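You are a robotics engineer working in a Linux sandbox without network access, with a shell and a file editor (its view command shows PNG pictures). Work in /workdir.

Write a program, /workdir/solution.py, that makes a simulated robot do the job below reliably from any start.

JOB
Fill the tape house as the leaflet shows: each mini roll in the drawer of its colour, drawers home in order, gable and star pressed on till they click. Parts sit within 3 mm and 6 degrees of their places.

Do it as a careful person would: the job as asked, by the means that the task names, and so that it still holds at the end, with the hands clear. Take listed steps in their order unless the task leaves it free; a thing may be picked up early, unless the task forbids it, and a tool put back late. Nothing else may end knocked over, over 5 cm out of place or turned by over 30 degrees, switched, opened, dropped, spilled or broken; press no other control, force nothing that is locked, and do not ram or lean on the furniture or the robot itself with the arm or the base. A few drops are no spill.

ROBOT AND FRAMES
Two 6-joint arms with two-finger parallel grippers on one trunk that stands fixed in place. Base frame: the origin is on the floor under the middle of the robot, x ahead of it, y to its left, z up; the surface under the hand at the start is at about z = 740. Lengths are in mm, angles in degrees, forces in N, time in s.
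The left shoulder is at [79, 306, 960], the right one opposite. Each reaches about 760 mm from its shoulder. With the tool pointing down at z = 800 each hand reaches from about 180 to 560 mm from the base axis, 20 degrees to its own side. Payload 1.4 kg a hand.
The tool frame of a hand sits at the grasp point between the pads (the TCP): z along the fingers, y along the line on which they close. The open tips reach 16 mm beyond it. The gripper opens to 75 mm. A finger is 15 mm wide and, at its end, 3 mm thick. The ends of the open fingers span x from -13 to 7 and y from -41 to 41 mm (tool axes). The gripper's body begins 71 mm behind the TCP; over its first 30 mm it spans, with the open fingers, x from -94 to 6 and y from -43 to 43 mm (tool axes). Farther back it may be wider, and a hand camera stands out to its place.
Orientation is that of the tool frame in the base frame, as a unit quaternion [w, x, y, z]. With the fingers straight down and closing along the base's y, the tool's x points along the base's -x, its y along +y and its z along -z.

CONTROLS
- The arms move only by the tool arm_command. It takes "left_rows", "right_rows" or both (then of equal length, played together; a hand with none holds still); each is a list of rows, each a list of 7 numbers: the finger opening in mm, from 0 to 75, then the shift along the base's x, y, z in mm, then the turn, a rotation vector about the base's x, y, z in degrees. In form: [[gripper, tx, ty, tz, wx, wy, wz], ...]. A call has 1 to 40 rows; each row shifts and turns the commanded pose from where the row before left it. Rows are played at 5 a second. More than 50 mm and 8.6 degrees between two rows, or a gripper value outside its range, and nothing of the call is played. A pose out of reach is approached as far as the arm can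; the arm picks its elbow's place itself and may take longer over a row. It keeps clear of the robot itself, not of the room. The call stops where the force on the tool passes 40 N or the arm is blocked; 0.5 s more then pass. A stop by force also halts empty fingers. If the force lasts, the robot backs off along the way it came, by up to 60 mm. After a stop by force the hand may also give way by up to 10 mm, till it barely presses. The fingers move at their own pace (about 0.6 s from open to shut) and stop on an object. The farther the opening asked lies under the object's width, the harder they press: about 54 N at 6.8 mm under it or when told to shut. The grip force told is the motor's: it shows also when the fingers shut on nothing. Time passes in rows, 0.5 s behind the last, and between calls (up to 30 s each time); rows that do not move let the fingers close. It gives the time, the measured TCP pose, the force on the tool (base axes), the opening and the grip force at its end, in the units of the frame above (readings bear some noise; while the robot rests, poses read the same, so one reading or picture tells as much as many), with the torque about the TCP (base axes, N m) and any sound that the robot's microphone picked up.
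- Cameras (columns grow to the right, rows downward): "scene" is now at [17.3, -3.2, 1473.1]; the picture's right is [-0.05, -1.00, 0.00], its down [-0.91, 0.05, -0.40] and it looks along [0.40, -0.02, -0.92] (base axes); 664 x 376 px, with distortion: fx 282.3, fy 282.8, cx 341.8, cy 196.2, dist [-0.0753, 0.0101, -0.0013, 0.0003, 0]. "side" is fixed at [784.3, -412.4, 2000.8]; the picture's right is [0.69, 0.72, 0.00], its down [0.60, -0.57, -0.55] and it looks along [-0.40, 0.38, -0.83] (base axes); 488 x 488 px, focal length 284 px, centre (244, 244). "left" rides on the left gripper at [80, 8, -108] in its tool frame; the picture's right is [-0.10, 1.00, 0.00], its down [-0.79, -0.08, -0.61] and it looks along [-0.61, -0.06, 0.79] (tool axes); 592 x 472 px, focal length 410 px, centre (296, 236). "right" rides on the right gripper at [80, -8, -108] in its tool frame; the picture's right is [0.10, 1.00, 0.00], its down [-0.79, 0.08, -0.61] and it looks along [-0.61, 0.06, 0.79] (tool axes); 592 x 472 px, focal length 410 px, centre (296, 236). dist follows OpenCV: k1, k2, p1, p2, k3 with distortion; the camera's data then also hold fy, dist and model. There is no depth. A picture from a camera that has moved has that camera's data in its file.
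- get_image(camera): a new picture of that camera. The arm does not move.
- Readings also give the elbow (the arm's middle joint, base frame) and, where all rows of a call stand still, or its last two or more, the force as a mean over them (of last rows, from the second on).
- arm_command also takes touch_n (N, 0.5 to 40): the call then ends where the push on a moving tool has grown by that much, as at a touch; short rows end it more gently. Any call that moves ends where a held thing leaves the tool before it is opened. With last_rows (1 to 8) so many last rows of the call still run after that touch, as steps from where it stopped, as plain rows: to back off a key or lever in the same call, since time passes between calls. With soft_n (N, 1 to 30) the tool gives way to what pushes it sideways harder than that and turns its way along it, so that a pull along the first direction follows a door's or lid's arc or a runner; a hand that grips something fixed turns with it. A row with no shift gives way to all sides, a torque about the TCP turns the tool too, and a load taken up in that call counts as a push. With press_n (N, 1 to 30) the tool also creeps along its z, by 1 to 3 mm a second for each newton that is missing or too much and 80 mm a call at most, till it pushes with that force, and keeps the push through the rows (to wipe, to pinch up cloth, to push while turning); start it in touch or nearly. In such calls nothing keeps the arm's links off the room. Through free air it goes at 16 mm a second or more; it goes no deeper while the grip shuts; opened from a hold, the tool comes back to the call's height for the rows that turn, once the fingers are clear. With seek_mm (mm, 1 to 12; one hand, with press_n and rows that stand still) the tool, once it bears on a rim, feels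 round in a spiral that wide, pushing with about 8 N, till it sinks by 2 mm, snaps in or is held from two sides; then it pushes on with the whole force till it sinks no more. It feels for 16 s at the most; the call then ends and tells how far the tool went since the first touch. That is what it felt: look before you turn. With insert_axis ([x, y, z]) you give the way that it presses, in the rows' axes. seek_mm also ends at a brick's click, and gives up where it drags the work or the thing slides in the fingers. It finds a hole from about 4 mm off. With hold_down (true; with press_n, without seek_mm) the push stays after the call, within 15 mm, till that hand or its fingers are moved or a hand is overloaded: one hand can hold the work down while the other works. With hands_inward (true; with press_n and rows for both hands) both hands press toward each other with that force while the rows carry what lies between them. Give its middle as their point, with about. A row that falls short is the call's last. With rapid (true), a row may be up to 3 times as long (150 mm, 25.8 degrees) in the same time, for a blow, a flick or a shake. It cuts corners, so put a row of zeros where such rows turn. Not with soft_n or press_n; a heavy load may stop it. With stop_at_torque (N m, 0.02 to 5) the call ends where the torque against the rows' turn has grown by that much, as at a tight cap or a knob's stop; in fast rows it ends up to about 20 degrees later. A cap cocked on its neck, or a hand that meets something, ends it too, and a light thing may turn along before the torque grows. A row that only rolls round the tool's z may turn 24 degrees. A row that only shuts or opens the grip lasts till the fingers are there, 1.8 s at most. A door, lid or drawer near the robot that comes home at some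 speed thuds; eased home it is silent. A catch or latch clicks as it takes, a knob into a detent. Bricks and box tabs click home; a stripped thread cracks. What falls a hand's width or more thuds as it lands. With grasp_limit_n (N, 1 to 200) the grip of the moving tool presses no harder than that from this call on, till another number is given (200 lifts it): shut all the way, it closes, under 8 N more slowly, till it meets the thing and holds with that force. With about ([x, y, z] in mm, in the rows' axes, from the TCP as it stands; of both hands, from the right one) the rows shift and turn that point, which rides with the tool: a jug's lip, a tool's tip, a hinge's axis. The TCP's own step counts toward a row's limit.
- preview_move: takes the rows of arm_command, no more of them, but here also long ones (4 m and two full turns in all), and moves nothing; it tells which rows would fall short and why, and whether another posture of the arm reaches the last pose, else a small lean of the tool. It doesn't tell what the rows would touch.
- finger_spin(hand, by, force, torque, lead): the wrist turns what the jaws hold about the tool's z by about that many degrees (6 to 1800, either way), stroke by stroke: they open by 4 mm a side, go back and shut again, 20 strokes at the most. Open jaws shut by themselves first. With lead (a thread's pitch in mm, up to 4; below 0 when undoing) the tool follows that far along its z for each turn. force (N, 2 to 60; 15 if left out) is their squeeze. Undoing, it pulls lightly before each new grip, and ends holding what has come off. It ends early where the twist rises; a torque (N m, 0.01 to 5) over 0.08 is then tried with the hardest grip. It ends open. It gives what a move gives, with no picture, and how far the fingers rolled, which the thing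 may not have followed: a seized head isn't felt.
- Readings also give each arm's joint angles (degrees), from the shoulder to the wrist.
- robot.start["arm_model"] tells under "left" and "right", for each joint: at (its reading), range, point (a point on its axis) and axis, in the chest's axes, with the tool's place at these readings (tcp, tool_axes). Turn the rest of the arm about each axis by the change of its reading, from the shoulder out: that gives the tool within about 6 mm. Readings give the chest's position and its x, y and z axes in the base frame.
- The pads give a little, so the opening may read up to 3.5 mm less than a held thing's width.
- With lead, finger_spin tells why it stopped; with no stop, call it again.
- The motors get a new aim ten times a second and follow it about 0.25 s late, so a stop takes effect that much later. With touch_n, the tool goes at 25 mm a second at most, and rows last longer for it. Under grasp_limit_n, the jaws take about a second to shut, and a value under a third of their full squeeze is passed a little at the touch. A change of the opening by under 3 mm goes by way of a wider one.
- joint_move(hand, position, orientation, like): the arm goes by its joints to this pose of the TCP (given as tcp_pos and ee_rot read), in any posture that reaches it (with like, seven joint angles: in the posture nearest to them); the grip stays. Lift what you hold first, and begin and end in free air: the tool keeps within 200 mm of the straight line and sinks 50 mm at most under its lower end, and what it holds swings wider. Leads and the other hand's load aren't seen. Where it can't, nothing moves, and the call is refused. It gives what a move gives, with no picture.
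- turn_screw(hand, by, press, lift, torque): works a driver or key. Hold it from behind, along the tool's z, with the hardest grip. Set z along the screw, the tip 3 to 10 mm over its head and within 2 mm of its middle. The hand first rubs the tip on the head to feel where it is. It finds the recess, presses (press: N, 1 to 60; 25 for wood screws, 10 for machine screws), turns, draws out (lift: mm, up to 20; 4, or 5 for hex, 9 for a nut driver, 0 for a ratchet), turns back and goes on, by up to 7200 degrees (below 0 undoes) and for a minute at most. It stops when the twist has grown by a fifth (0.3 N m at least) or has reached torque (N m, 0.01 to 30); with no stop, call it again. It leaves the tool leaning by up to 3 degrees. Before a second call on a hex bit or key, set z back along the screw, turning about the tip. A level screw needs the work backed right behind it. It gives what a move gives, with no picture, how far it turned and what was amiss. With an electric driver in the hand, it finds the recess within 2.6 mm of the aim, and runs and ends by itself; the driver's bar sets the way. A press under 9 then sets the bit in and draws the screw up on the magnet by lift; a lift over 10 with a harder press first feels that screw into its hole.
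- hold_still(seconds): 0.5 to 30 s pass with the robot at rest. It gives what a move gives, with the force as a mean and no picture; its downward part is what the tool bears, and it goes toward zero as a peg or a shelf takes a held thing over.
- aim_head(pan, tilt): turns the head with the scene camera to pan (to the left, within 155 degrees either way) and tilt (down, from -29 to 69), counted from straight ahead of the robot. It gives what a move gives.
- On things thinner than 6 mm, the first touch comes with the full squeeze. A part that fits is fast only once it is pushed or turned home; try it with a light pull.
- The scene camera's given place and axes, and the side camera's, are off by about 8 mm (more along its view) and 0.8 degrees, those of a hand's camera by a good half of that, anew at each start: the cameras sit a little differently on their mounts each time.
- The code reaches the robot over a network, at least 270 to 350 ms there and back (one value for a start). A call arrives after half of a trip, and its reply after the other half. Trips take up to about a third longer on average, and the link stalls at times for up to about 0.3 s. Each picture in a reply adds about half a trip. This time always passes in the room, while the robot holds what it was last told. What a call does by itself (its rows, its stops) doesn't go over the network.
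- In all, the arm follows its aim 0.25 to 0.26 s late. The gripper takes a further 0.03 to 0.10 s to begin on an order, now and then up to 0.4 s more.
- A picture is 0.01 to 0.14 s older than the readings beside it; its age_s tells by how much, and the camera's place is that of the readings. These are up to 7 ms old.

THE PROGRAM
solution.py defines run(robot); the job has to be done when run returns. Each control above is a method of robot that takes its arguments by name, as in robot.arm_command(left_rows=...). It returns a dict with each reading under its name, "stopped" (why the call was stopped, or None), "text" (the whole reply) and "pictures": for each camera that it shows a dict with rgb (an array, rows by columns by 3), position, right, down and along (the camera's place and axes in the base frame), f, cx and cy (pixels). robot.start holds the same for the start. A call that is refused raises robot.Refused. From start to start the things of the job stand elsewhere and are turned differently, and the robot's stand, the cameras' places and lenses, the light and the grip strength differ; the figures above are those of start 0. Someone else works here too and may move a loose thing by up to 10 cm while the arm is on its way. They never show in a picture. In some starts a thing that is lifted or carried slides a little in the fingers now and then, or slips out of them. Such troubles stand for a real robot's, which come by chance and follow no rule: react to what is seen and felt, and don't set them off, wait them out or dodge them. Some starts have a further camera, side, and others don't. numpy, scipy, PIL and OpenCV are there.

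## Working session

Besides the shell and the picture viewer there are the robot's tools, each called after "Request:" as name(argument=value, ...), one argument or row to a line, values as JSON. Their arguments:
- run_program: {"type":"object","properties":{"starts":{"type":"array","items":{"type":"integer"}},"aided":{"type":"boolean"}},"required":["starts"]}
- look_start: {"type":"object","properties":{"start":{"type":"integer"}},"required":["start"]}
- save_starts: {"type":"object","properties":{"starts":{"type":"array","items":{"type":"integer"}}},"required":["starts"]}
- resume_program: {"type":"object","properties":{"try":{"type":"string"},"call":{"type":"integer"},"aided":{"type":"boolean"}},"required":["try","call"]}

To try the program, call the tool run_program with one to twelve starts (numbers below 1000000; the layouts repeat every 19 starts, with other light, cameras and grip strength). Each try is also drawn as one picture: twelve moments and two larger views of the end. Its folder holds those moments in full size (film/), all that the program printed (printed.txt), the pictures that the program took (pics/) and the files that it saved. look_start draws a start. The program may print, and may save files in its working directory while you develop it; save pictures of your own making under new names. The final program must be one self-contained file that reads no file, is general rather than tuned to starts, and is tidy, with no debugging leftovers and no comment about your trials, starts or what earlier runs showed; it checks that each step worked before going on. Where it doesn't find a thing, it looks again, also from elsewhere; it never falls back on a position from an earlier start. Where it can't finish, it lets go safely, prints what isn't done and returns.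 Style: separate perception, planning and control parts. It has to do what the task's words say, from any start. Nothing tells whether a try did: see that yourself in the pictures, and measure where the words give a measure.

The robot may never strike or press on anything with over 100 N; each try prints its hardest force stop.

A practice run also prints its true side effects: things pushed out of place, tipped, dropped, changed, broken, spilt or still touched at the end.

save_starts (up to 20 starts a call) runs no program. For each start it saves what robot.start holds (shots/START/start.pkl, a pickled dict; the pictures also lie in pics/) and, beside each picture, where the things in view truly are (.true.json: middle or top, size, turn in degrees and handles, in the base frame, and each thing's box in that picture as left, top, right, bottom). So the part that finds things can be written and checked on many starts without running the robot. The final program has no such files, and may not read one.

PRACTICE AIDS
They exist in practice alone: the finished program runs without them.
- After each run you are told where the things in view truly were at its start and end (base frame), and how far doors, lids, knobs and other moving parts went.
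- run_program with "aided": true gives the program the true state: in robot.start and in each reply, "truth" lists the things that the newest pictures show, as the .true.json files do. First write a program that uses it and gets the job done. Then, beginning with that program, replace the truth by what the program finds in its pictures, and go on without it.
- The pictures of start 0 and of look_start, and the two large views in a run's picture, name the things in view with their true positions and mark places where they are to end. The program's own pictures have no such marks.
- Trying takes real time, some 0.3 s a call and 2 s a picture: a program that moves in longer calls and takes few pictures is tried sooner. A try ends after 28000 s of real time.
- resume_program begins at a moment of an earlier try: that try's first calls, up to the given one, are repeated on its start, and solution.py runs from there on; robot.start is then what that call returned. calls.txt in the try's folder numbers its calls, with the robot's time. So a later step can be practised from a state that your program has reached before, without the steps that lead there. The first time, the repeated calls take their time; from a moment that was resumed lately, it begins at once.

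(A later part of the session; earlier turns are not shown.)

Request:
run_program(
  starts=[38,39,40,41,44,46,47,50,51,52,53,55],
  aided=true,
)

```text
start 38: the program ran to its end; ended at 1520 s after 869 calls; force stops 0; side effects: none; picture: runs/022_start38/film.png
truly, at the start (base frame, mm): plywood house middle [416.0, -197.0, 787.0], turned -172.0 degrees; little drawer middle [561.0, -436.0, 753.0], turned 163.0 degrees; mini roll middle [573.0, 64.0, 747.0], turned -144.0 degrees; little drawer middle [443.0, -83.0, 753.0], turned 161.0 degrees; mini roll middle [592.0, -512.0, 747.0], turned -65.0 degrees; little drawer middle [550.0, -354.0, 753.0], turned -2.0 degrees; mini roll middle [357.0, -62.0, 747.0], turned -58.0 degrees; little drawer middle [479.0, 152.0, 753.0], turned -55.0 degrees; mini roll middle [359.0, 8.0, 747.0], turned -136.0 degrees; little drawer middle [377.0, -381.0, 753.0], turned 93.0 degrees; mini roll middle [668.0, -73.0, 747.0], turned -15.0 degrees; little drawer middle [405.0, 308.0, 753.0], turned 84.0 degrees; mini roll middle [553.0, 388.0, 747.0], turned -67.0 degrees; little drawer middle [677.0, 403.0, 753.0], turned 53.0 degrees; mini roll middle [317.0, -548.0, 747.0], turned -20.0 degrees; little drawer middle [461.0, -329.0, 753.0], turned -165.0 degrees
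truly, at the end (base frame, mm): plywood house middle [492.0, 17.0, 787.0], turned -92.0 degrees; little drawer middle [468.0, 97.0, 808.0], turned -91.0 degrees; mini roll middle [473.0, 97.0, 807.0], turned 173.0 degrees; little drawer middle [468.0, 45.0, 808.0], turned -91.0 degrees; mini roll middle [474.0, 47.0, 807.0], turned 10.0 degrees; little drawer middle [467.0, -9.0, 808.0], turned -92.0 degrees; mini roll middle [474.0, -8.0, 807.0], turned 172.0 degrees; little drawer middle [465.0, -61.0, 808.0], turned -92.0 degrees; mini roll middle [470.0, -61.0, 807.0], turned -78.0 degrees; little drawer middle [470.0, 97.0, 777.0], turned -91.0 degrees; mini roll middle [477.0, 96.0, 775.0], turned 9.0 degrees; little drawer middle [467.0, 44.0, 777.0], turned -92.0 degrees; mini roll middle [473.0, 44.0, 775.0], turned -131.0 degrees; little drawer middle [467.0, -8.0, 777.0], turned -91.0 degrees; mini roll middle [472.0, -9.0, 775.0], turned 57.0 degrees; little drawer middle [466.0, -62.0, 777.0], turned -91.0 degrees
The tape house is filled, and the gable and the star have clicked home.
calls 869 t 1519.9 cpu 134

start 39: the program ran to its end; ended at 1202 s after 705 calls; force stops 0; side effects: none; picture: runs/022_start39/film.png
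truly, at the start (base frame, mm): plywood house middle [538.0, -48.0, 787.0], turned -90.0 degrees; little drawer middle [443.0, -83.0, 753.0], turned -95.0 degrees; mini roll middle [496.0, 242.0, 747.0], turned 84.0 degrees; little drawer middle [450.0, 379.0, 753.0], turned 141.0 degrees; little drawer middle [753.0, -482.0, 753.0], turned -178.0 degrees; mini roll middle [351.0, -79.0, 747.0], turned 45.0 degrees; little drawer middle [533.0, 118.0, 753.0], turned -108.0 degrees; mini roll middle [578.0, 465.0, 747.0], turned -171.0 degrees; little drawer middle [291.0, -187.0, 753.0], turned 123.0 degrees; mini roll middle [586.0, -430.0, 747.0], turned 91.0 degrees; little drawer middle [668.0, -29.0, 753.0], turned -31.0 degrees; mini roll middle [368.0, 240.0, 747.0], turned -116.0 degrees; little drawer middle [376.0, 99.0, 753.0], turned 76.0 degrees; mini roll middle [667.0, -180.0, 747.0], turned 63.0 degrees; little drawer middle [376.0, -290.0, 753.0], turned -30.0 degrees; mini roll middle [429.0, 15.0, 747.0], turned 43.0 degrees
truly, at the end (base frame, mm): plywood house middle [509.0, 11.0, 787.0], turned -90.0 degrees; little drawer middle [480.0, 91.0, 808.0], turned -90.0 degrees; mini roll middle [483.0, 89.0, 807.0], turned 54.0 degrees; little drawer middle [481.0, 38.0, 808.0], turned -90.0 degrees; little drawer middle [482.0, -15.0, 808.0], turned -90.0 degrees; little drawer middle [483.0, -68.0, 808.0], turned -90.0 degrees; mini roll middle [490.0, -71.0, 807.0], turned 154.0 degrees; little drawer middle [480.0, 91.0, 777.0], turned -90.0 degrees; little drawer middle [481.0, 37.0, 777.0], turned -90.0 degrees; little drawer middle [484.0, -15.0, 777.0], turned -90.0 degrees; little drawer middle [340.0, 11.0, 753.0], turned -90.0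 degrees; mini roll middle [349.0, 11.0, 751.0], turned 6.0 degrees; gable middle [632.0, 250.0, 786.0], turned -91.0 degrees; star middle [565.0, -324.0, 782.0], turned -113.0 degrees; star block middle [565.0, -324.0, 749.0], turned -113.0 degrees
Stopped, as the left arm stopped: out of reach. Not done: the pink roll and drawer; the gable; putting the gable's rest back; the star; putting the star's block back; the last check; taking the hands away.
calls 705 t 1202.0 cpu 104

start 40: the program ran to its end; ended at 852 s after 481 calls; force stops 2, the hardest at 40 N; side effects: none; picture: runs/022_start40/film.png
truly, at the start (base frame, mm): plywood house middle [493.0, -89.0, 787.0], turned -90.0 degrees; little drawer middle [753.0, -357.0, 753.0], turned 167.0 degrees; mini roll middle [352.0, 157.0, 747.0], turned 130.0 degrees; little drawer middle [513.0, 98.0, 753.0], turned 73.0 degrees; mini roll middle [556.0, -425.0, 747.0], turned 24.0 degrees; little drawer middle [539.0, -305.0, 753.0], turned -44.0 degrees; mini roll middle [458.0, 399.0, 747.0], turned -55.0 degrees; little drawer middle [752.0, 283.0, 753.0], turned -164.0 degrees; mini roll middle [463.0, 288.0, 747.0], turned -58.0 degrees; little drawer middle [334.0, -389.0, 753.0], turned -37.0 degrees; mini roll middle [591.0, -82.0, 747.0], turned -48.0 degrees; little drawer middle [349.0, 19.0, 753.0], turned 64.0 degrees; mini roll middle [393.0, 92.0, 747.0], turned 29.0 degrees; little drawer middle [545.0, 323.0, 753.0], turned -34.0 degrees; mini roll middle [306.0, -158.0, 747.0], turned 19.0 degrees; little drawer middle [603.0, -558.0, 753.0], turned -18.0 degrees
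truly, at the end (base frame, mm): plywood house middle [494.0, 17.0, 787.0], turned -91.0 degrees; little drawer middle [470.0, 44.0, 808.0], turned -91.0 degrees; little drawer middle [746.0, 283.0, 753.0], turned -162.0 degrees; mini roll middle [463.0, 288.0, 747.0], turned -58.0 degrees; little drawer middle [334.0, -389.0, 753.0], turned -37.0 degrees; mini roll middle [591.0, -82.0, 747.0], turned -48.0 degrees; little drawer middle [373.0, -222.0, 753.0], turned -90.0 degrees; mini roll middle [302.0, 275.0, 747.0], turned 58.0 degrees; little drawer middle [523.0, 229.0, 753.0], turned -89.0 degrees; mini roll middle [279.0, -197.0, 747.0], turned 17.0 degrees; little drawer middle [603.0, -558.0, 753.0], turned -18.0 degrees; mini roll middle [530.0, -496.0, 747.0], turned -46.0 degrees; gable middle [650.0, 201.0, 786.0], turned -90.0 degrees; star middle [634.0, -294.0, 782.0], turned -61.0 degrees
Stopped, as the yellow drawer does not show where it should. Not done: the yellow roll and drawer; the blue roll and drawer; the orange roll and drawer; the purple roll and drawer; the pink roll and drawer; the gable; putting the gable's rest back; the star; putting the star's block back; the last check; taking the hands away.
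calls 481 t 851.4 cpu 91

start 41: the program ran to its end; ended at 754 s after 441 calls; force stops 0; side effects: none; picture: runs/022_start41/film.png
truly, at the start (base frame, mm): plywood house middle [440.0, 14.0, 787.0], turned 0.0 degrees; little drawer middle [598.0, -319.0, 753.0], turned 40.0 degrees; mini roll middle [475.0, 264.0, 747.0], turned 91.0 degrees; little drawer middle [526.0, 401.0, 753.0], turned 1.0 degrees; mini roll middle [447.0, -563.0, 747.0], turned -155.0 degrees; little drawer middle [385.0, -387.0, 753.0], turned -95.0 degrees; mini roll middle [647.0, 120.0, 747.0], turned -176.0 degrees; little drawer middle [307.0, 119.0, 753.0], turned 31.0 degrees; mini roll middle [415.0, 128.0, 747.0], turned -56.0 degrees; little drawer middle [574.0, -487.0, 753.0], turned 49.0 degrees; mini roll middle [623.0, -84.0, 747.0], turned -158.0 degrees; little drawer middle [753.0, 184.0, 753.0], turned -86.0 degrees; mini roll middle [534.0, 228.0, 747.0], turned 27.0 degrees; little drawer middle [270.0, 358.0, 753.0], turned -51.0 degrees; mini roll middle [694.0, -363.0, 747.0], turned -4.0 degrees; little drawer middle [329.0, -239.0, 753.0], turned -83.0 degrees
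truly, at the end (base frame, mm): plywood house middle [494.0, 21.0, 787.0], turned -91.0 degrees; little drawer middle [469.0, 100.0, 808.0], turned -90.0 degrees; little drawer middle [469.0, 47.0, 808.0], turned -90.0 degrees; little drawer middle [469.0, -59.0, 808.0], turned -91.0 degrees; little drawer middle [471.0, 101.0, 777.0], turned -91.0 degrees; little drawer middle [741.0, 184.0, 753.0], turned -82.0 degrees; mini roll middle [534.0, 228.0, 747.0], turned 27.0 degrees; little drawer middle [270.0, 358.0, 753.0], turned -51.0 degrees; mini roll middle [694.0, -363.0, 747.0], turned -4.0 degrees; little drawer middle [329.0, -239.0, 753.0], turned -83.0 degrees; mini roll middle [473.0, -180.0, 747.0], turned 118.0 degrees; gable middle [626.0, 291.0, 786.0], turned -87.0 degrees; star middle [589.0, -201.0, 782.0], turned -62.0 degrees
Stopped, as the orange drawer has moved. Not done: the orange roll and drawer; the purple roll and drawer; the pink roll and drawer; the gable; putting the gable's rest back; the star; putting the star's block back; the last check; taking the hands away.
calls 441 t 754.3 cpu 79

start 44: the program ran to its end; ended at 1704 s after 1008 calls; force stops 0; side effects: none; picture: runs/022_start44/film.png
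truly, at the start (base frame, mm): plywood house middle [456.0, 120.0, 787.0], turned 27.0 degrees; little drawer middle [591.0, -156.0, 753.0], turned -101.0 degrees; mini roll middle [459.0, 560.0, 747.0], turned 23.0 degrees; little drawer middle [703.0, 85.0, 753.0], turned -7.0 degrees; mini roll middle [409.0, -37.0, 747.0], turned 99.0 degrees; little drawer middle [507.0, -57.0, 753.0], turned -106.0 degrees; mini roll middle [581.0, 613.0, 747.0], turned -87.0 degrees; little drawer middle [434.0, 425.0, 753.0], turned -102.0 degrees; mini roll middle [624.0, 112.0, 747.0], turned 6.0 degrees; little drawer middle [691.0, -267.0, 753.0], turned 142.0 degrees; mini roll middle [345.0, -107.0, 747.0], turned -68.0 degrees; little drawer middle [593.0, 281.0, 753.0], turned 89.0 degrees; mini roll middle [466.0, 349.0, 747.0], turned 36.0 degrees; little drawer middle [323.0, 270.0, 753.0], turned -165.0 degrees; mini roll middle [402.0, -230.0, 747.0], turned -27.0 degrees; little drawer middle [320.0, -274.0, 753.0], turned 34.0 degrees
truly, at the end (base frame, mm): plywood house middle [473.0, 36.0, 787.0], turned -93.0 degrees; little drawer middle [451.0, 117.0, 808.0], turned -94.0 degrees; mini roll middle [454.0, 114.0, 807.0], turned -56.0 degrees; little drawer middle [450.0, 64.0, 808.0], turned -93.0 degrees; mini roll middle [455.0, 60.0, 807.0], turned 136.0 degrees; little drawer middle [447.0, 12.0, 808.0], turned -93.0 degrees; little drawer middle [444.0, -42.0, 808.0], turned -93.0 degrees; little drawer middle [453.0, 117.0, 777.0], turned -92.0 degrees; little drawer middle [449.0, 64.0, 777.0], turned -93.0 degrees; little drawer middle [447.0, 11.0, 777.0], turned -93.0 degrees; little drawer middle [445.0, -42.0, 777.0], turned -93.0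 degrees; gable middle [458.0, 37.0, 865.0], turned -93.0 degrees; star middle [458.0, 37.0, 928.0], turned -93.0 degrees
The tape house is filled, and the gable and the star have clicked home.
calls 1008 t 1703.6 cpu 155

start 46: the program ran to its end; ended at 849 s after 479 calls; force stops 0; side effects: none; picture: runs/022_start46/film.png
truly, at the start (base frame, mm): plywood house middle [428.0, -89.0, 787.0], turned 151.0 degrees; little drawer middle [509.0, -434.0, 753.0], turned 120.0 degrees; mini roll middle [457.0, 278.0, 747.0], turned 16.0 degrees; little drawer middle [549.0, 313.0, 753.0], turned -17.0 degrees; mini roll middle [765.0, -299.0, 747.0], turned -177.0 degrees; little drawer middle [502.0, -574.0, 753.0], turned 64.0 degrees; little drawer middle [316.0, 369.0, 753.0], turned -3.0 degrees; little drawer middle [641.0, -400.0, 753.0], turned -75.0 degrees; little drawer middle [617.0, -200.0, 753.0], turned -123.0 degrees; mini roll middle [443.0, 129.0, 747.0], turned 72.0 degrees; little drawer middle [412.0, 421.0, 753.0], turned 142.0 degrees; mini roll middle [636.0, -577.0, 747.0], turned 123.0 degrees; little drawer middle [368.0, -258.0, 753.0], turned -153.0 degrees; mini roll middle [393.0, -357.0, 747.0], turned 74.0 degrees; gable middle [653.0, 252.0, 786.0], turned -90.0 degrees; star middle [544.0, -315.0, 782.0], turned -66.0 degrees
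truly, at the end (base frame, mm): plywood house middle [428.0, -89.0, 787.0], turned 151.0 degrees; little drawer middle [509.0, -434.0, 753.0], turned 120.0 degrees; mini roll middle [457.0, 278.0, 747.0], turned 16.0 degrees; little drawer middle [549.0, 313.0, 753.0], turned -17.0 degrees; little drawer middle [502.0, -574.0, 753.0], turned 64.0 degrees; mini roll middle [647.0, 78.0, 747.0], turned 174.0 degrees; little drawer middle [316.0, 369.0, 753.0], turned -3.0 degrees; mini roll middle [600.0, -6.0, 747.0], turned -173.0 degrees; little drawer middle [394.0, -458.0, 753.0], turned -91.0 degrees; little drawer middle [617.0, -200.0, 753.0], turned -123.0 degrees; little drawer middle [412.0, 421.0, 753.0], turned 142.0 degrees; mini roll middle [636.0, -577.0, 747.0], turned 123.0 degrees; little drawer middle [368.0, -258.0, 753.0], turned -153.0 degrees; mini roll middle [393.0, -357.0, 747.0], turned 74.0 degrees; gable middle [653.0, 252.0, 786.0], turned -90.0 degrees; star block middle [544.0, -315.0, 749.0], turned -66.0 degrees
Stopped, as the white roll cannot be found. Not done: the red roll and drawer; the white roll and drawer; the green roll and drawer; the yellow roll and drawer; the blue roll and drawer; the orange roll and drawer; the purple roll and drawer; the pink roll and drawer; the gable; putting the gable's rest back; the star; putting the star's block back; the last check; taking the hands away.
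calls 479 t 849.3 cpu 135

start 47: the program ran to its end; ended at 1292 s after 748 calls; force stops 0; side effects: none; picture: runs/022_start47/film.png
truly, at the start (base frame, mm): plywood house middle [425.0, -76.0, 787.0], turned -179.0 degrees; little drawer middle [516.0, -343.0, 753.0], turned -151.0 degrees; mini roll middle [384.0, 83.0, 747.0], turned 99.0 degrees; little drawer middle [556.0, 63.0, 753.0], turned 81.0 degrees; mini roll middle [441.0, -490.0, 747.0], turned 18.0 degrees; little drawer middle [625.0, -263.0, 753.0], turned 172.0 degrees; mini roll middle [624.0, -64.0, 747.0], turned 30.0 degrees; little drawer middle [517.0, 268.0, 753.0], turned -73.0 degrees; mini roll middle [406.0, 152.0, 747.0], turned 57.0 degrees; little drawer middle [668.0, -503.0, 753.0], turned 40.0 degrees; mini roll middle [372.0, -245.0, 747.0], turned 150.0 degrees; little drawer middle [311.0, 210.0, 753.0], turned -23.0 degrees; mini roll middle [404.0, 447.0, 747.0], turned -91.0 degrees; little drawer middle [773.0, 218.0, 753.0], turned -80.0 degrees; mini roll middle [456.0, -177.0, 747.0], turned 38.0 degrees; little drawer middle [294.0, -370.0, 753.0], turned 144.0 degrees
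truly, at the end (base frame, mm): plywood house middle [491.0, 19.0, 787.0], turned -92.0 degrees; little drawer middle [468.0, 100.0, 808.0], turned -92.0 degrees; mini roll middle [475.0, 98.0, 807.0], turned 98.0 degrees; little drawer middle [467.0, 46.0, 808.0], turned -92.0 degrees; mini roll middle [474.0, 47.0, 807.0], turned 98.0 degrees; little drawer middle [465.0, -7.0, 808.0], turned -91.0 degrees; mini roll middle [472.0, -4.0, 807.0], turned 12.0 degrees; little drawer middle [463.0, -60.0, 808.0], turned -92.0 degrees; mini roll middle [469.0, -59.0, 807.0], turned 70.0 degrees; little drawer middle [469.0, 100.0, 777.0], turned -92.0 degrees; mini roll middle [473.0, 100.0, 775.0], turned -111.0 degrees; little drawer middle [468.0, 47.0, 777.0], turned -92.0 degrees; mini roll middle [472.0, 46.0, 775.0], turned -153.0 degrees; little drawer middle [465.0, -7.0, 777.0], turned -92.0 degrees; mini roll middle [472.0, -9.0, 775.0], turned 78.0 degrees; little drawer middle [335.0, 26.0, 753.0], turned -92.0 degrees
Stopped, as the right arm stopped: out of reach. Not done: the pink roll and drawer; the gable; putting the gable's rest back; the star; putting the star's block back; the last check; taking the hands away.
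calls 748 t 1291.7 cpu 126

start 50: the program ran to its end; ended at 1507 s after 851 calls; force stops 0; side effects: none; picture: runs/022_start50/film.png
truly, at the start (base frame, mm): plywood house middle [553.0, -28.0, 787.0], turned -89.0 degrees; little drawer middle [400.0, -19.0, 753.0], turned 14.0 degrees; mini roll middle [593.0, 472.0, 747.0], turned -64.0 degrees; little drawer middle [379.0, 139.0, 753.0], turned -177.0 degrees; mini roll middle [442.0, -235.0, 747.0], turned 165.0 degrees; little drawer middle [492.0, -404.0, 753.0], turned -35.0 degrees; mini roll middle [471.0, 248.0, 747.0], turned -126.0 degrees; little drawer middle [405.0, 390.0, 753.0], turned 60.0 degrees; mini roll middle [452.0, 121.0, 747.0], turned 170.0 degrees; little drawer middle [634.0, -252.0, 753.0], turned 175.0 degrees; mini roll middle [497.0, -313.0, 747.0], turned 110.0 degrees; little drawer middle [544.0, 200.0, 753.0], turned 98.0 degrees; mini roll middle [321.0, 218.0, 747.0], turned -54.0 degrees; little drawer middle [546.0, 335.0, 753.0], turned 133.0 degrees; mini roll middle [714.0, -552.0, 747.0], turned 146.0 degrees; little drawer middle [643.0, 76.0, 753.0], turned 91.0 degrees
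truly, at the end (base frame, mm): plywood house middle [507.0, 10.0, 787.0], turned -93.0 degrees; little drawer middle [487.0, 91.0, 808.0], turned -94.0 degrees; little drawer middle [483.0, 38.0, 808.0], turned -93.0 degrees; little drawer middle [479.0, -14.0, 808.0], turned -94.0 degrees; mini roll middle [485.0, -14.0, 807.0], turned -172.0 degrees; little drawer middle [478.0, -68.0, 808.0], turned -94.0 degrees; mini roll middle [485.0, -66.0, 807.0], turned 136.0 degrees; little drawer middle [487.0, 91.0, 777.0], turned -93.0 degrees; little drawer middle [484.0, 38.0, 777.0], turned -93.0 degrees; little drawer middle [481.0, -15.0, 777.0], turned -95.0 degrees; little drawer middle [478.0, -68.0, 777.0], turned -94.0 degrees; gable middle [492.0, 11.0, 865.0], turned -94.0 degrees; star middle [492.0, 11.0, 928.0], turned -93.0 degrees; star block middle [607.0, -346.0, 749.0], turned -86.0 degrees
The tape house is filled, and the gable and the star have clicked home.
calls 851 t 1506.8 cpu 137

start 51: the program ran to its end; ended at 1283 s after 683 calls; force stops 0; side effects: none; picture: runs/022_start51/film.png
truly, at the start (base frame, mm): plywood house middle [558.0, 30.0, 787.0], turned 94.0 degrees; little drawer middle [451.0, 110.0, 753.0], turned -146.0 degrees; mini roll middle [480.0, 193.0, 747.0], turned 93.0 degrees; little drawer middle [773.0, 327.0, 753.0], turned -105.0 degrees; mini roll middle [463.0, -171.0, 747.0], turned -48.0 degrees; little drawer middle [662.0, -376.0, 753.0], turned -57.0 degrees; mini roll middle [691.0, 503.0, 747.0], turned -166.0 degrees; little drawer middle [508.0, 356.0, 753.0], turned -7.0 degrees; mini roll middle [363.0, 285.0, 747.0], turned 17.0 degrees; little drawer middle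 [387.0, -295.0, 753.0], turned 174.0 degrees; mini roll middle [620.0, -217.0, 747.0], turned 170.0 degrees; little drawer middle [352.0, 43.0, 753.0], turned 179.0 degrees; mini roll middle [407.0, 213.0, 747.0], turned 119.0 degrees; little drawer middle [389.0, 409.0, 753.0], turned -88.0 degrees; mini roll middle [533.0, -253.0, 747.0], turned -98.0 degrees; little drawer middle [370.0, -460.0, 753.0], turned -9.0 degrees
truly, at the end (base frame, mm): plywood house middle [469.0, 17.0, 787.0], turned -91.0 degrees; little drawer middle [445.0, 96.0, 808.0], turned -91.0 degrees; little drawer middle [444.0, 43.0, 808.0], turned -91.0 degrees; little drawer middle [443.0, -63.0, 808.0], turned -91.0 degrees; little drawer middle [225.0, 248.0, 753.0], turned -83.0 degrees; mini roll middle [407.0, 213.0, 747.0], turned 119.0 degrees; little drawer middle [389.0, 409.0, 753.0], turned -88.0 degrees; mini roll middle [533.0, -253.0, 747.0], turned -98.0 degrees; little drawer middle [370.0, -460.0, 753.0], turned -9.0 degrees; mini roll middle [379.0, -177.0, 747.0], turned -141.0 degrees; gable middle [649.0, 415.0, 786.0], turned -176.0 degrees; star middle [663.0, -103.0, 782.0], turned -63.0 degrees
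Stopped, as the right arm stopped: out of reach. Not done: the orange roll and drawer; the purple roll and drawer; the pink roll and drawer; the gable; putting the gable's rest back; the star; putting the star's block back; the last check; taking the hands away.
calls 683 t 1283.3 cpu 188

start 52: the program ran to its end; ended at 1345 s after 743 calls; force stops 0; side effects: none; picture: runs/022_start52/film.png
truly, at the start (base frame, mm): plywood house middle [538.0, -48.0, 787.0], turned -90.0 degrees; little drawer middle [420.0, -110.0, 753.0], turned 36.0 degrees; mini roll middle [551.0, 116.0, 747.0], turned 116.0 degrees; little drawer middle [499.0, 252.0, 753.0], turned -78.0 degrees; mini roll middle [245.0, -240.0, 747.0], turned 53.0 degrees; little drawer middle [551.0, -453.0, 753.0], turned 159.0 degrees; mini roll middle [656.0, -17.0, 747.0], turned -56.0 degrees; little drawer middle [413.0, 86.0, 753.0], turned 75.0 degrees; mini roll middle [423.0, -19.0, 747.0], turned 145.0 degrees; little drawer middle [462.0, -216.0, 753.0], turned -84.0 degrees; mini roll middle [714.0, -331.0, 747.0], turned -100.0 degrees; little drawer middle [599.0, 468.0, 753.0], turned -110.0 degrees; mini roll middle [443.0, 183.0, 747.0], turned 4.0 degrees; little drawer middle [296.0, 175.0, 753.0], turned -14.0 degrees; mini roll middle [382.0, -489.0, 747.0], turned 134.0 degrees; little drawer middle [570.0, -233.0, 753.0], turned 2.0 degrees
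truly, at the end (base frame, mm): plywood house middle [512.0, 13.0, 787.0], turned -90.0 degrees; little drawer middle [485.0, 93.0, 808.0], turned -90.0 degrees; mini roll middle [489.0, 93.0, 807.0], turned 110.0 degrees; little drawer middle [486.0, 40.0, 808.0], turned -90.0 degrees; mini roll middle [491.0, 36.0, 807.0], turned 117.0 degrees; little drawer middle [486.0, -14.0, 808.0], turned -90.0 degrees; mini roll middle [492.0, -17.0, 807.0], turned -36.0 degrees; little drawer middle [486.0, -66.0, 808.0], turned -89.0 degrees; mini roll middle [492.0, -66.0, 807.0], turned -175.0 degrees; little drawer middle [486.0, 93.0, 777.0], turned -90.0 degrees; mini roll middle [489.0, 90.0, 775.0], turned -21.0 degrees; little drawer middle [486.0, 40.0, 777.0], turned -90.0 degrees; mini roll middle [490.0, 37.0, 775.0], turned -37.0 degrees; little drawer middle [487.0, -13.0, 777.0], turned -91.0 degrees; mini roll middle [492.0, -14.0, 775.0], turned -148.0 degrees; little drawer middle [487.0, -66.0, 777.0], turned -90.0 degrees
Stopped, as there is no way to take the gable. Not done: the gable; putting the gable's rest back; the star; putting the star's block back; the last check; taking the hands away.
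calls 743 t 1345.2 cpu 136

start 53: the program ran to its end; ended at 814 s after 455 calls; force stops 0; side effects: none; picture: runs/022_start53/film.png
truly, at the start (base frame, mm): plywood house middle [362.0, -35.0, 787.0], turned 118.0 degrees; little drawer middle [555.0, -252.0, 753.0], turned 80.0 degrees; mini roll middle [563.0, 60.0, 747.0], turned 4.0 degrees; little drawer middle [644.0, -34.0, 753.0], turned 41.0 degrees; mini roll middle [617.0, -123.0, 747.0], turned 92.0 degrees; little drawer middle [523.0, -149.0, 753.0], turned -125.0 degrees; mini roll middle [406.0, 327.0, 747.0], turned -19.0 degrees; little drawer middle [787.0, 224.0, 753.0], turned 106.0 degrees; mini roll middle [755.0, 312.0, 747.0], turned 133.0 degrees; little drawer middle [299.0, -453.0, 753.0], turned 76.0 degrees; mini roll middle [501.0, -70.0, 747.0], turned -133.0 degrees; little drawer middle [490.0, 135.0, 753.0], turned -10.0 degrees; mini roll middle [349.0, 140.0, 747.0], turned -42.0 degrees; little drawer middle [327.0, 283.0, 753.0], turned -172.0 degrees; mini roll middle [445.0, -228.0, 747.0], turned -45.0 degrees; little drawer middle [346.0, -237.0, 753.0], turned 44.0 degrees
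truly, at the end (base frame, mm): plywood house middle [484.0, 21.0, 787.0], turned -91.0 degrees; little drawer middle [460.0, 48.0, 808.0], turned -91.0 degrees; little drawer middle [330.0, 88.0, 753.0], turned -91.0 degrees; mini roll middle [338.0, 88.0, 751.0], turned 133.0 degrees; little drawer middle [299.0, -453.0, 753.0], turned 76.0 degrees; mini roll middle [294.0, -166.0, 747.0], turned -135.0 degrees; little drawer middle [483.0, 311.0, 753.0], turned -89.0 degrees; mini roll middle [363.0, 211.0, 747.0], turned -40.0 degrees; little drawer middle [327.0, 283.0, 753.0], turned -172.0 degrees; mini roll middle [445.0, -228.0, 747.0], turned -45.0 degrees; little drawer middle [346.0, -237.0, 753.0], turned 44.0 degrees; mini roll middle [683.0, -392.0, 747.0], turned -90.0 degrees; gable middle [694.0, 389.0, 786.0], turned 169.0 degrees; star middle [555.0, -354.0, 782.0], turned -74.0 degrees; star block middle [555.0, -354.0, 749.0], turned -74.0 degrees
Stopped, as the left arm stopped: out of reach. Not done: the yellow roll and drawer; the blue roll and drawer; the orange roll and drawer; the purple roll and drawer; the pink roll and drawer; the gable; putting the gable's rest back; the star; putting the star's block back; the last check; taking the hands away.
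calls 455 t 814.2 cpu 90

start 55: the program ran to its end; ended at 1426 s after 828 calls; force stops 0; side effects: none; picture: runs/022_start55/film.png
truly, at the start (base frame, mm): plywood house middle [542.0, 83.0, 787.0], turned -95.0 degrees; little drawer middle [515.0, -355.0, 753.0], turned 24.0 degrees; mini roll middle [499.0, 314.0, 747.0], turned -69.0 degrees; little drawer middle [378.0, 78.0, 753.0], turned 157.0 degrees; mini roll middle [308.0, -169.0, 747.0], turned -157.0 degrees; little drawer middle [566.0, -98.0, 753.0], turned 155.0 degrees; little drawer middle [377.0, 314.0, 753.0], turned -54.0 degrees; mini roll middle [563.0, 277.0, 747.0], turned 105.0 degrees; little drawer middle [567.0, -456.0, 753.0], turned 111.0 degrees; mini roll middle [425.0, -86.0, 747.0], turned 113.0 degrees; little drawer middle [665.0, 95.0, 753.0], turned -179.0 degrees; mini roll middle [460.0, 398.0, 747.0], turned 92.0 degrees; little drawer middle [801.0, 297.0, 753.0], turned -29.0 degrees; mini roll middle [713.0, -281.0, 747.0], turned 56.0 degrees; little drawer middle [623.0, -206.0, 753.0], turned 67.0 degrees; mini roll middle [413.0, -3.0, 747.0], turned 155.0 degrees
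truly, at the end (base frame, mm): plywood house middle [512.0, 44.0, 787.0], turned -95.0 degrees; little drawer middle [492.0, 125.0, 808.0], turned -95.0 degrees; mini roll middle [497.0, 123.0, 807.0], turned -95.0 degrees; little drawer middle [488.0, 72.0, 808.0], turned -95.0 degrees; little drawer middle [484.0, 19.0, 808.0], turned -95.0 degrees; little drawer middle [479.0, -33.0, 808.0], turned -94.0 degrees; little drawer middle [494.0, 126.0, 777.0], turned -94.0 degrees; little drawer middle [488.0, 72.0, 777.0], turned -95.0 degrees; little drawer middle [484.0, 20.0, 777.0], turned -95.0 degrees; little drawer middle [479.0, -34.0, 777.0], turned -95.0 degrees; gable middle [497.0, 46.0, 865.0], turned -95.0 degrees; star middle [497.0, 46.0, 928.0], turned -95.0 degrees; star block middle [601.0, -307.0, 749.0], turned -110.0 degrees
The tape house is filled, and the gable and the star have clicked home.
calls 828 t 1426.2 cpu 140
```

```bash
cd /workdir/dev; cat > r1.py <<'E'
# r1.py run: true offsets of drawers in the house and rolls in drawers over time
from m2 import *
import sys,re
def series(run):
    L=logs(run);out=[]
    for k,(n,kw,d) in enumerate(L):
        T=d.get('truth')
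        if not T or n!='get_image': continue
        T=T if isinstance(T,list) else sum(T.values(),[])
        H=[t for t in T if t['name']=='plywood house']
        if not H: continue
        P=lambda t:upright(*t['centre'][:2],t['centre'][2],t['yaw']+90.)
        h=P(H[0])@shift(-41.7,0,-47);row={}
        for t in T:
            if t['name'] in('little drawer','mini roll'):
                p=(inverse(h)@P(t))[:3,3]
                for i,c in enumerate(COLOURS):
                    o=p-CUBBIES[c][:3,3]-((-6,0,13.5) if t['name'][0]=='l' else (0,0,12))
                    if abs(o[1])<8 and abs(o[2])<5 and abs(o[0])<25: row[t['name'][0],i]=o[:2]
        out.append((k,H[0]['centre'][:2],H[0]['yaw'],row))
    return out
if __name__=='__main__':
    run=sys.argv[1];S=series(run);ev={}
    for l in open(run+'/notes.txt'):
        m=re.match(r'\[(\d+) \d+\] (stow|slide|run|push_home|mount|inspect|!!)(.{0,14})',l)
        if m: ev.setdefault(int(m[1]),[]).append((m[2]+m[3]).strip())
    marks=sorted(ev)+[10**6]
    for a,b in zip(marks,marks[1:]):
        s=[x for x in S if a<x[0]<=b]
        if not s: continue
        r={}
        for x in s[-2:]: r.update(x[3])
        print(a,ev[a][-1][:18].ljust(18),s[-1][1],s[-1][2],'D',*['%.0f'%r['l',i][0] if ('l',i) in r else '.' for i in range(8)],'R',*['%.0f,%.0f'%tuple(r['m',i]-r.get(('l',i),0)) if ('m',i) in r else '.' for i in range(8)])
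E
python3 - <<'E'
from m2 import *
L=logs('../runs/022_start52');print([x[2].get('truth') for x in L[700:] if x[0]=='get_image'][0][:2])
E
python3 r1.py ../runs/022_start52
```

```text
[{'name': 'plywood house', 'centre': [511.0, 9.0, 787.0], 'size': [229.0, 86.0, 94.0], 'yaw': -90.0, 'tilt': 0, 'foot_top_z': [740.0, 834.0]}, {'name': 'little drawer', 'centre': [484.0, 89.0, 808.0], 'size': [48.0, 60.0, 26.0], 'yaw': -90.0, 'tilt': 0, 'foot_top_z': [795.0, 821.0]}]
38 stow red           [538.0, -48.0] -90.0 D . . . . . . . . R . . . . . . . .
46 stow red           [538.0, -50.0] -89.0 D . . . . . . . . R . . . . . . . .
77 slide house Move(r [497.0, 15.0] -90.0 D . . . . . . . . R . . . . . . . .
168 !! the red roll    [497.0, 15.0] -90.0 D . . . . . . . . R . . . . . . . .
175 stow red           [497.0, 15.0] -90.0 D . . . . . . . . R . . . . . . . .
223 run                [498.0, 16.0] -91.0 D -20 . . . . . . . R 1,1 . . . . . . .
254 push_home right ho [502.0, 11.0] -91.0 D -2 . . . . . . . R -0,1 . . . . . . .
260 stow white         [502.0, 11.0] -91.0 D -2 . . . . . . . R -0,1 . . . . . . .
284 run                [502.0, 11.0] -91.0 D -1 -20 . . . . . . R -1,1 1,0 . . . . . .
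299 push_home left hou [506.0, 9.0] -92.0 D -1 -2 . . . . . . R -0,1 1,-1 . . . . . .
305 stow green         [506.0, 9.0] -92.0 D -1 -2 . . . . . . R -0,1 1,-1 . . . . . .
358 run                [506.0, 9.0] -92.0 D -1 -1 -22 . . . . . R -0,1 1,-1 1,0 . . . . .
371 push_home left hou [508.0, 10.0] -92.0 D -2 -2 -2 . . . . . R -0,1 1,-1 -0,1 . . . . .
377 stow yellow        [508.0, 10.0] -92.0 D -2 -2 -2 . . . . . R -0,1 1,-1 -0,1 . . . . .
409 stow yellow        [508.0, 10.0] -92.0 D -2 -2 -2 . . . . . R -0,1 1,-1 -0,1 . . . . .
416 run                [508.0, 10.0] -92.0 D -2 -2 -2 -22 . . . . R -0,1 1,-1 -0,1 1,0 . . . .
431 push_home left hou [510.0, 16.0] -92.0 D -2 -2 -2 -1 . . . . R -0,0 1,-1 -0,1 -1,0 . . . .
437 stow blue          [510.0, 16.0] -92.0 D -2 -2 -2 -1 . . . . R -0,0 1,-1 -0,1 -1,0 . . . .
496 run                [512.0, 16.0] -93.0 D -3 -2 -1 -1 . . . . R -0,0 1,-1 -0,1 -0,0 -24,-1 . . .
527 push_home left hou [515.0, 8.0] -93.0 D -3 -2 -1 -1 -1 . . . R -0,0 1,-1 -0,1 -0,1 -1,0 . . .
533 slide house Move(l [508.0, 11.0] -90.0 D -2 -2 -2 -2 -1 . . . R 0,2 1,-1 0,1 -1,0 -1,0 . . .
578 stow orange        [508.0, 11.0] -90.0 D -2 -2 -2 -2 -1 . . . R 0,2 1,-1 0,1 -1,0 -1,0 . . .
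581 stow orange        [508.0, 11.0] -90.0 D -2 -2 -2 -2 -1 . . . R 0,2 1,-1 0,1 -1,0 -1,0 . . .
588 run                [508.0, 11.0] -90.0 D -2 -1 -2 -2 -1 -25 . . R 0,1 0,-1 0,1 -1,0 -1,0 1,-2 . .
605 push_home left hou [510.0, 11.0] -91.0 D -2 -1 -1 -1 -2 -1 . . R -0,1 0,-1 -0,1 -1,1 -0,0 -1,-1 . .
611 stow purple        [510.0, 11.0] -91.0 D -2 -1 -1 -1 -2 -1 . . R -0,1 0,-1 -0,1 -1,1 -0,0 -1,-1 . .
649 run                [510.0, 11.0] -91.0 D -2 -1 -1 -1 -2 -1 -24 . R -0,1 0,-1 -0,1 -0,1 -0,0 -1,-1 1,0 .
662 push_home left hou [511.0, 9.0] -90.0 D -4 -4 -3 -2 -4 -3 -2 . R -2,0 0,-3 0,-3 -1,0 -3,-3 -3,-2 -1,0 .
668 stow pink          [511.0, 9.0] -90.0 D -4 -4 -3 -2 -4 -3 -2 . R -2,0 0,-3 0,-3 -1,0 -3,-3 -3,-2 -1,0 .
689 !! the pink roll   [511.0, 9.0] -90.0 D -4 -4 -3 -2 -4 -3 -2 . R -2,0 0,-3 0,-3 -1,0 -3,-3 -3,-2 -1,0 .
691 stow pink          [511.0, 9.0] -90.0 D -4 -4 -3 -2 -4 -3 -2 . R -2,0 0,-3 0,-3 -1,0 -3,-3 -3,-2 -1,0 .
717 run                [511.0, 9.0] -90.0 D -4 -3 -3 -2 -4 -3 -2 -24 R -2,0 -1,-3 0,-3 -1,0 -2,-3 -2,-3 -1,0 .
736 push_home left hou [512.0, 13.0] -90.0 D -4 -3 -3 -3 -3 -3 -2 -2 R -2,0 -1,-4 0,-3 0,0 -3,-3 -2,-3 -1,-1 .
```

```bash
cd /workdir; ls dev dev/src; wc -l dev/src/*
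```

```text
dev:
a1.py
a10.py
a2.py
a3.py
a4.py
a5.py
a6.py
a7.py
a8.py
a9.py
b1.py
b2.py
ba1.pkl
ba2.pkl
ba3_-1.5.pkl
ba3_-1.pkl
ba3_-2.5.pkl
c1.py
c2.pkl
c2.py
c3.py
c4.py
c5.py
c6.pkl
c6.py
c7.py
cams.pkl
cmd.py
d1.py
d10.py
d2.pkl
d2.py
d3.py
d4.py
d5.py
d6.pkl
d6.py
d7.py
d8.py
d9.py
e
e1.py
e10.py
e11.py
e12.py
e13.py
e14.py
e15.py
e16.py
e17.py
e2.py
e20.py
e3.py
e4.py
e5.py
e6.py
e7.py
e8.py
e9.py
ed.py
f1.py
f2.py
f3.py
f4.py
f5.py
f6.pkl
f6.py
f7.py
f8.py
g1.py
g2.pkl
g2.py
g2a.pkl
g3.py
g4.py
g5.py
g6.py
g7.py
grid.py
h1.py
h2.py
h3.py
h4.py
h5.py
h6.pkl
h6.py
h7.py
h8.py
inn.py
j1.pkl
j1.py
j2.py
j3.py
j4.py
j5.py
k1.py
k2.py
k3.py
k4.py
k5.py
k6.py
k7.py
kin0.py
lay.py
lib.py
lib0.py
m1.py
m2.py
m3.py
m4.py
m5.py
m6.py
m7.py
mk.sh
mkx.sh
mock.py
mont.py
n1.py
n2.py
n3.py
n4.sh
n5.py
n6.py
n7.py
o1.py
o2.py
o3.py
o4.py
o5.pkl
o5.py
o6.py
old
p1.py
p2.py
q1.py
q2.py
q3.py
q4.py
q5.py
r1.py
rec.py
replay.py
sg.py
sh1.py
shp0.py
src
t1.py
top.py
tops.py
tr.py
trk0.py
tx.py
x_base.py

dev/src:
00_head.py
10_geometry.py
20_shapes.py
30_kinematics.py
40_vision.py
45_estimate.py
50_world.py
60_routes.py
64_moves.py
66_steps.py
70_control.py
75_skills.py
80_survey.py
85_job.py
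    14 dev/src/00_head.py
   226 dev/src/10_geometry.py
   116 dev/src/20_shapes.py
   185 dev/src/30_kinematics.py
   324 dev/src/40_vision.py
   135 dev/src/45_estimate.py
   306 dev/src/50_world.py
   192 dev/src/60_routes.py
   348 dev/src/64_moves.py
   202 dev/src/66_steps.py
   198 dev/src/70_control.py
   367 dev/src/75_skills.py
    80 dev/src/80_survey.py
   250 dev/src/85_job.py
  2943 total
```

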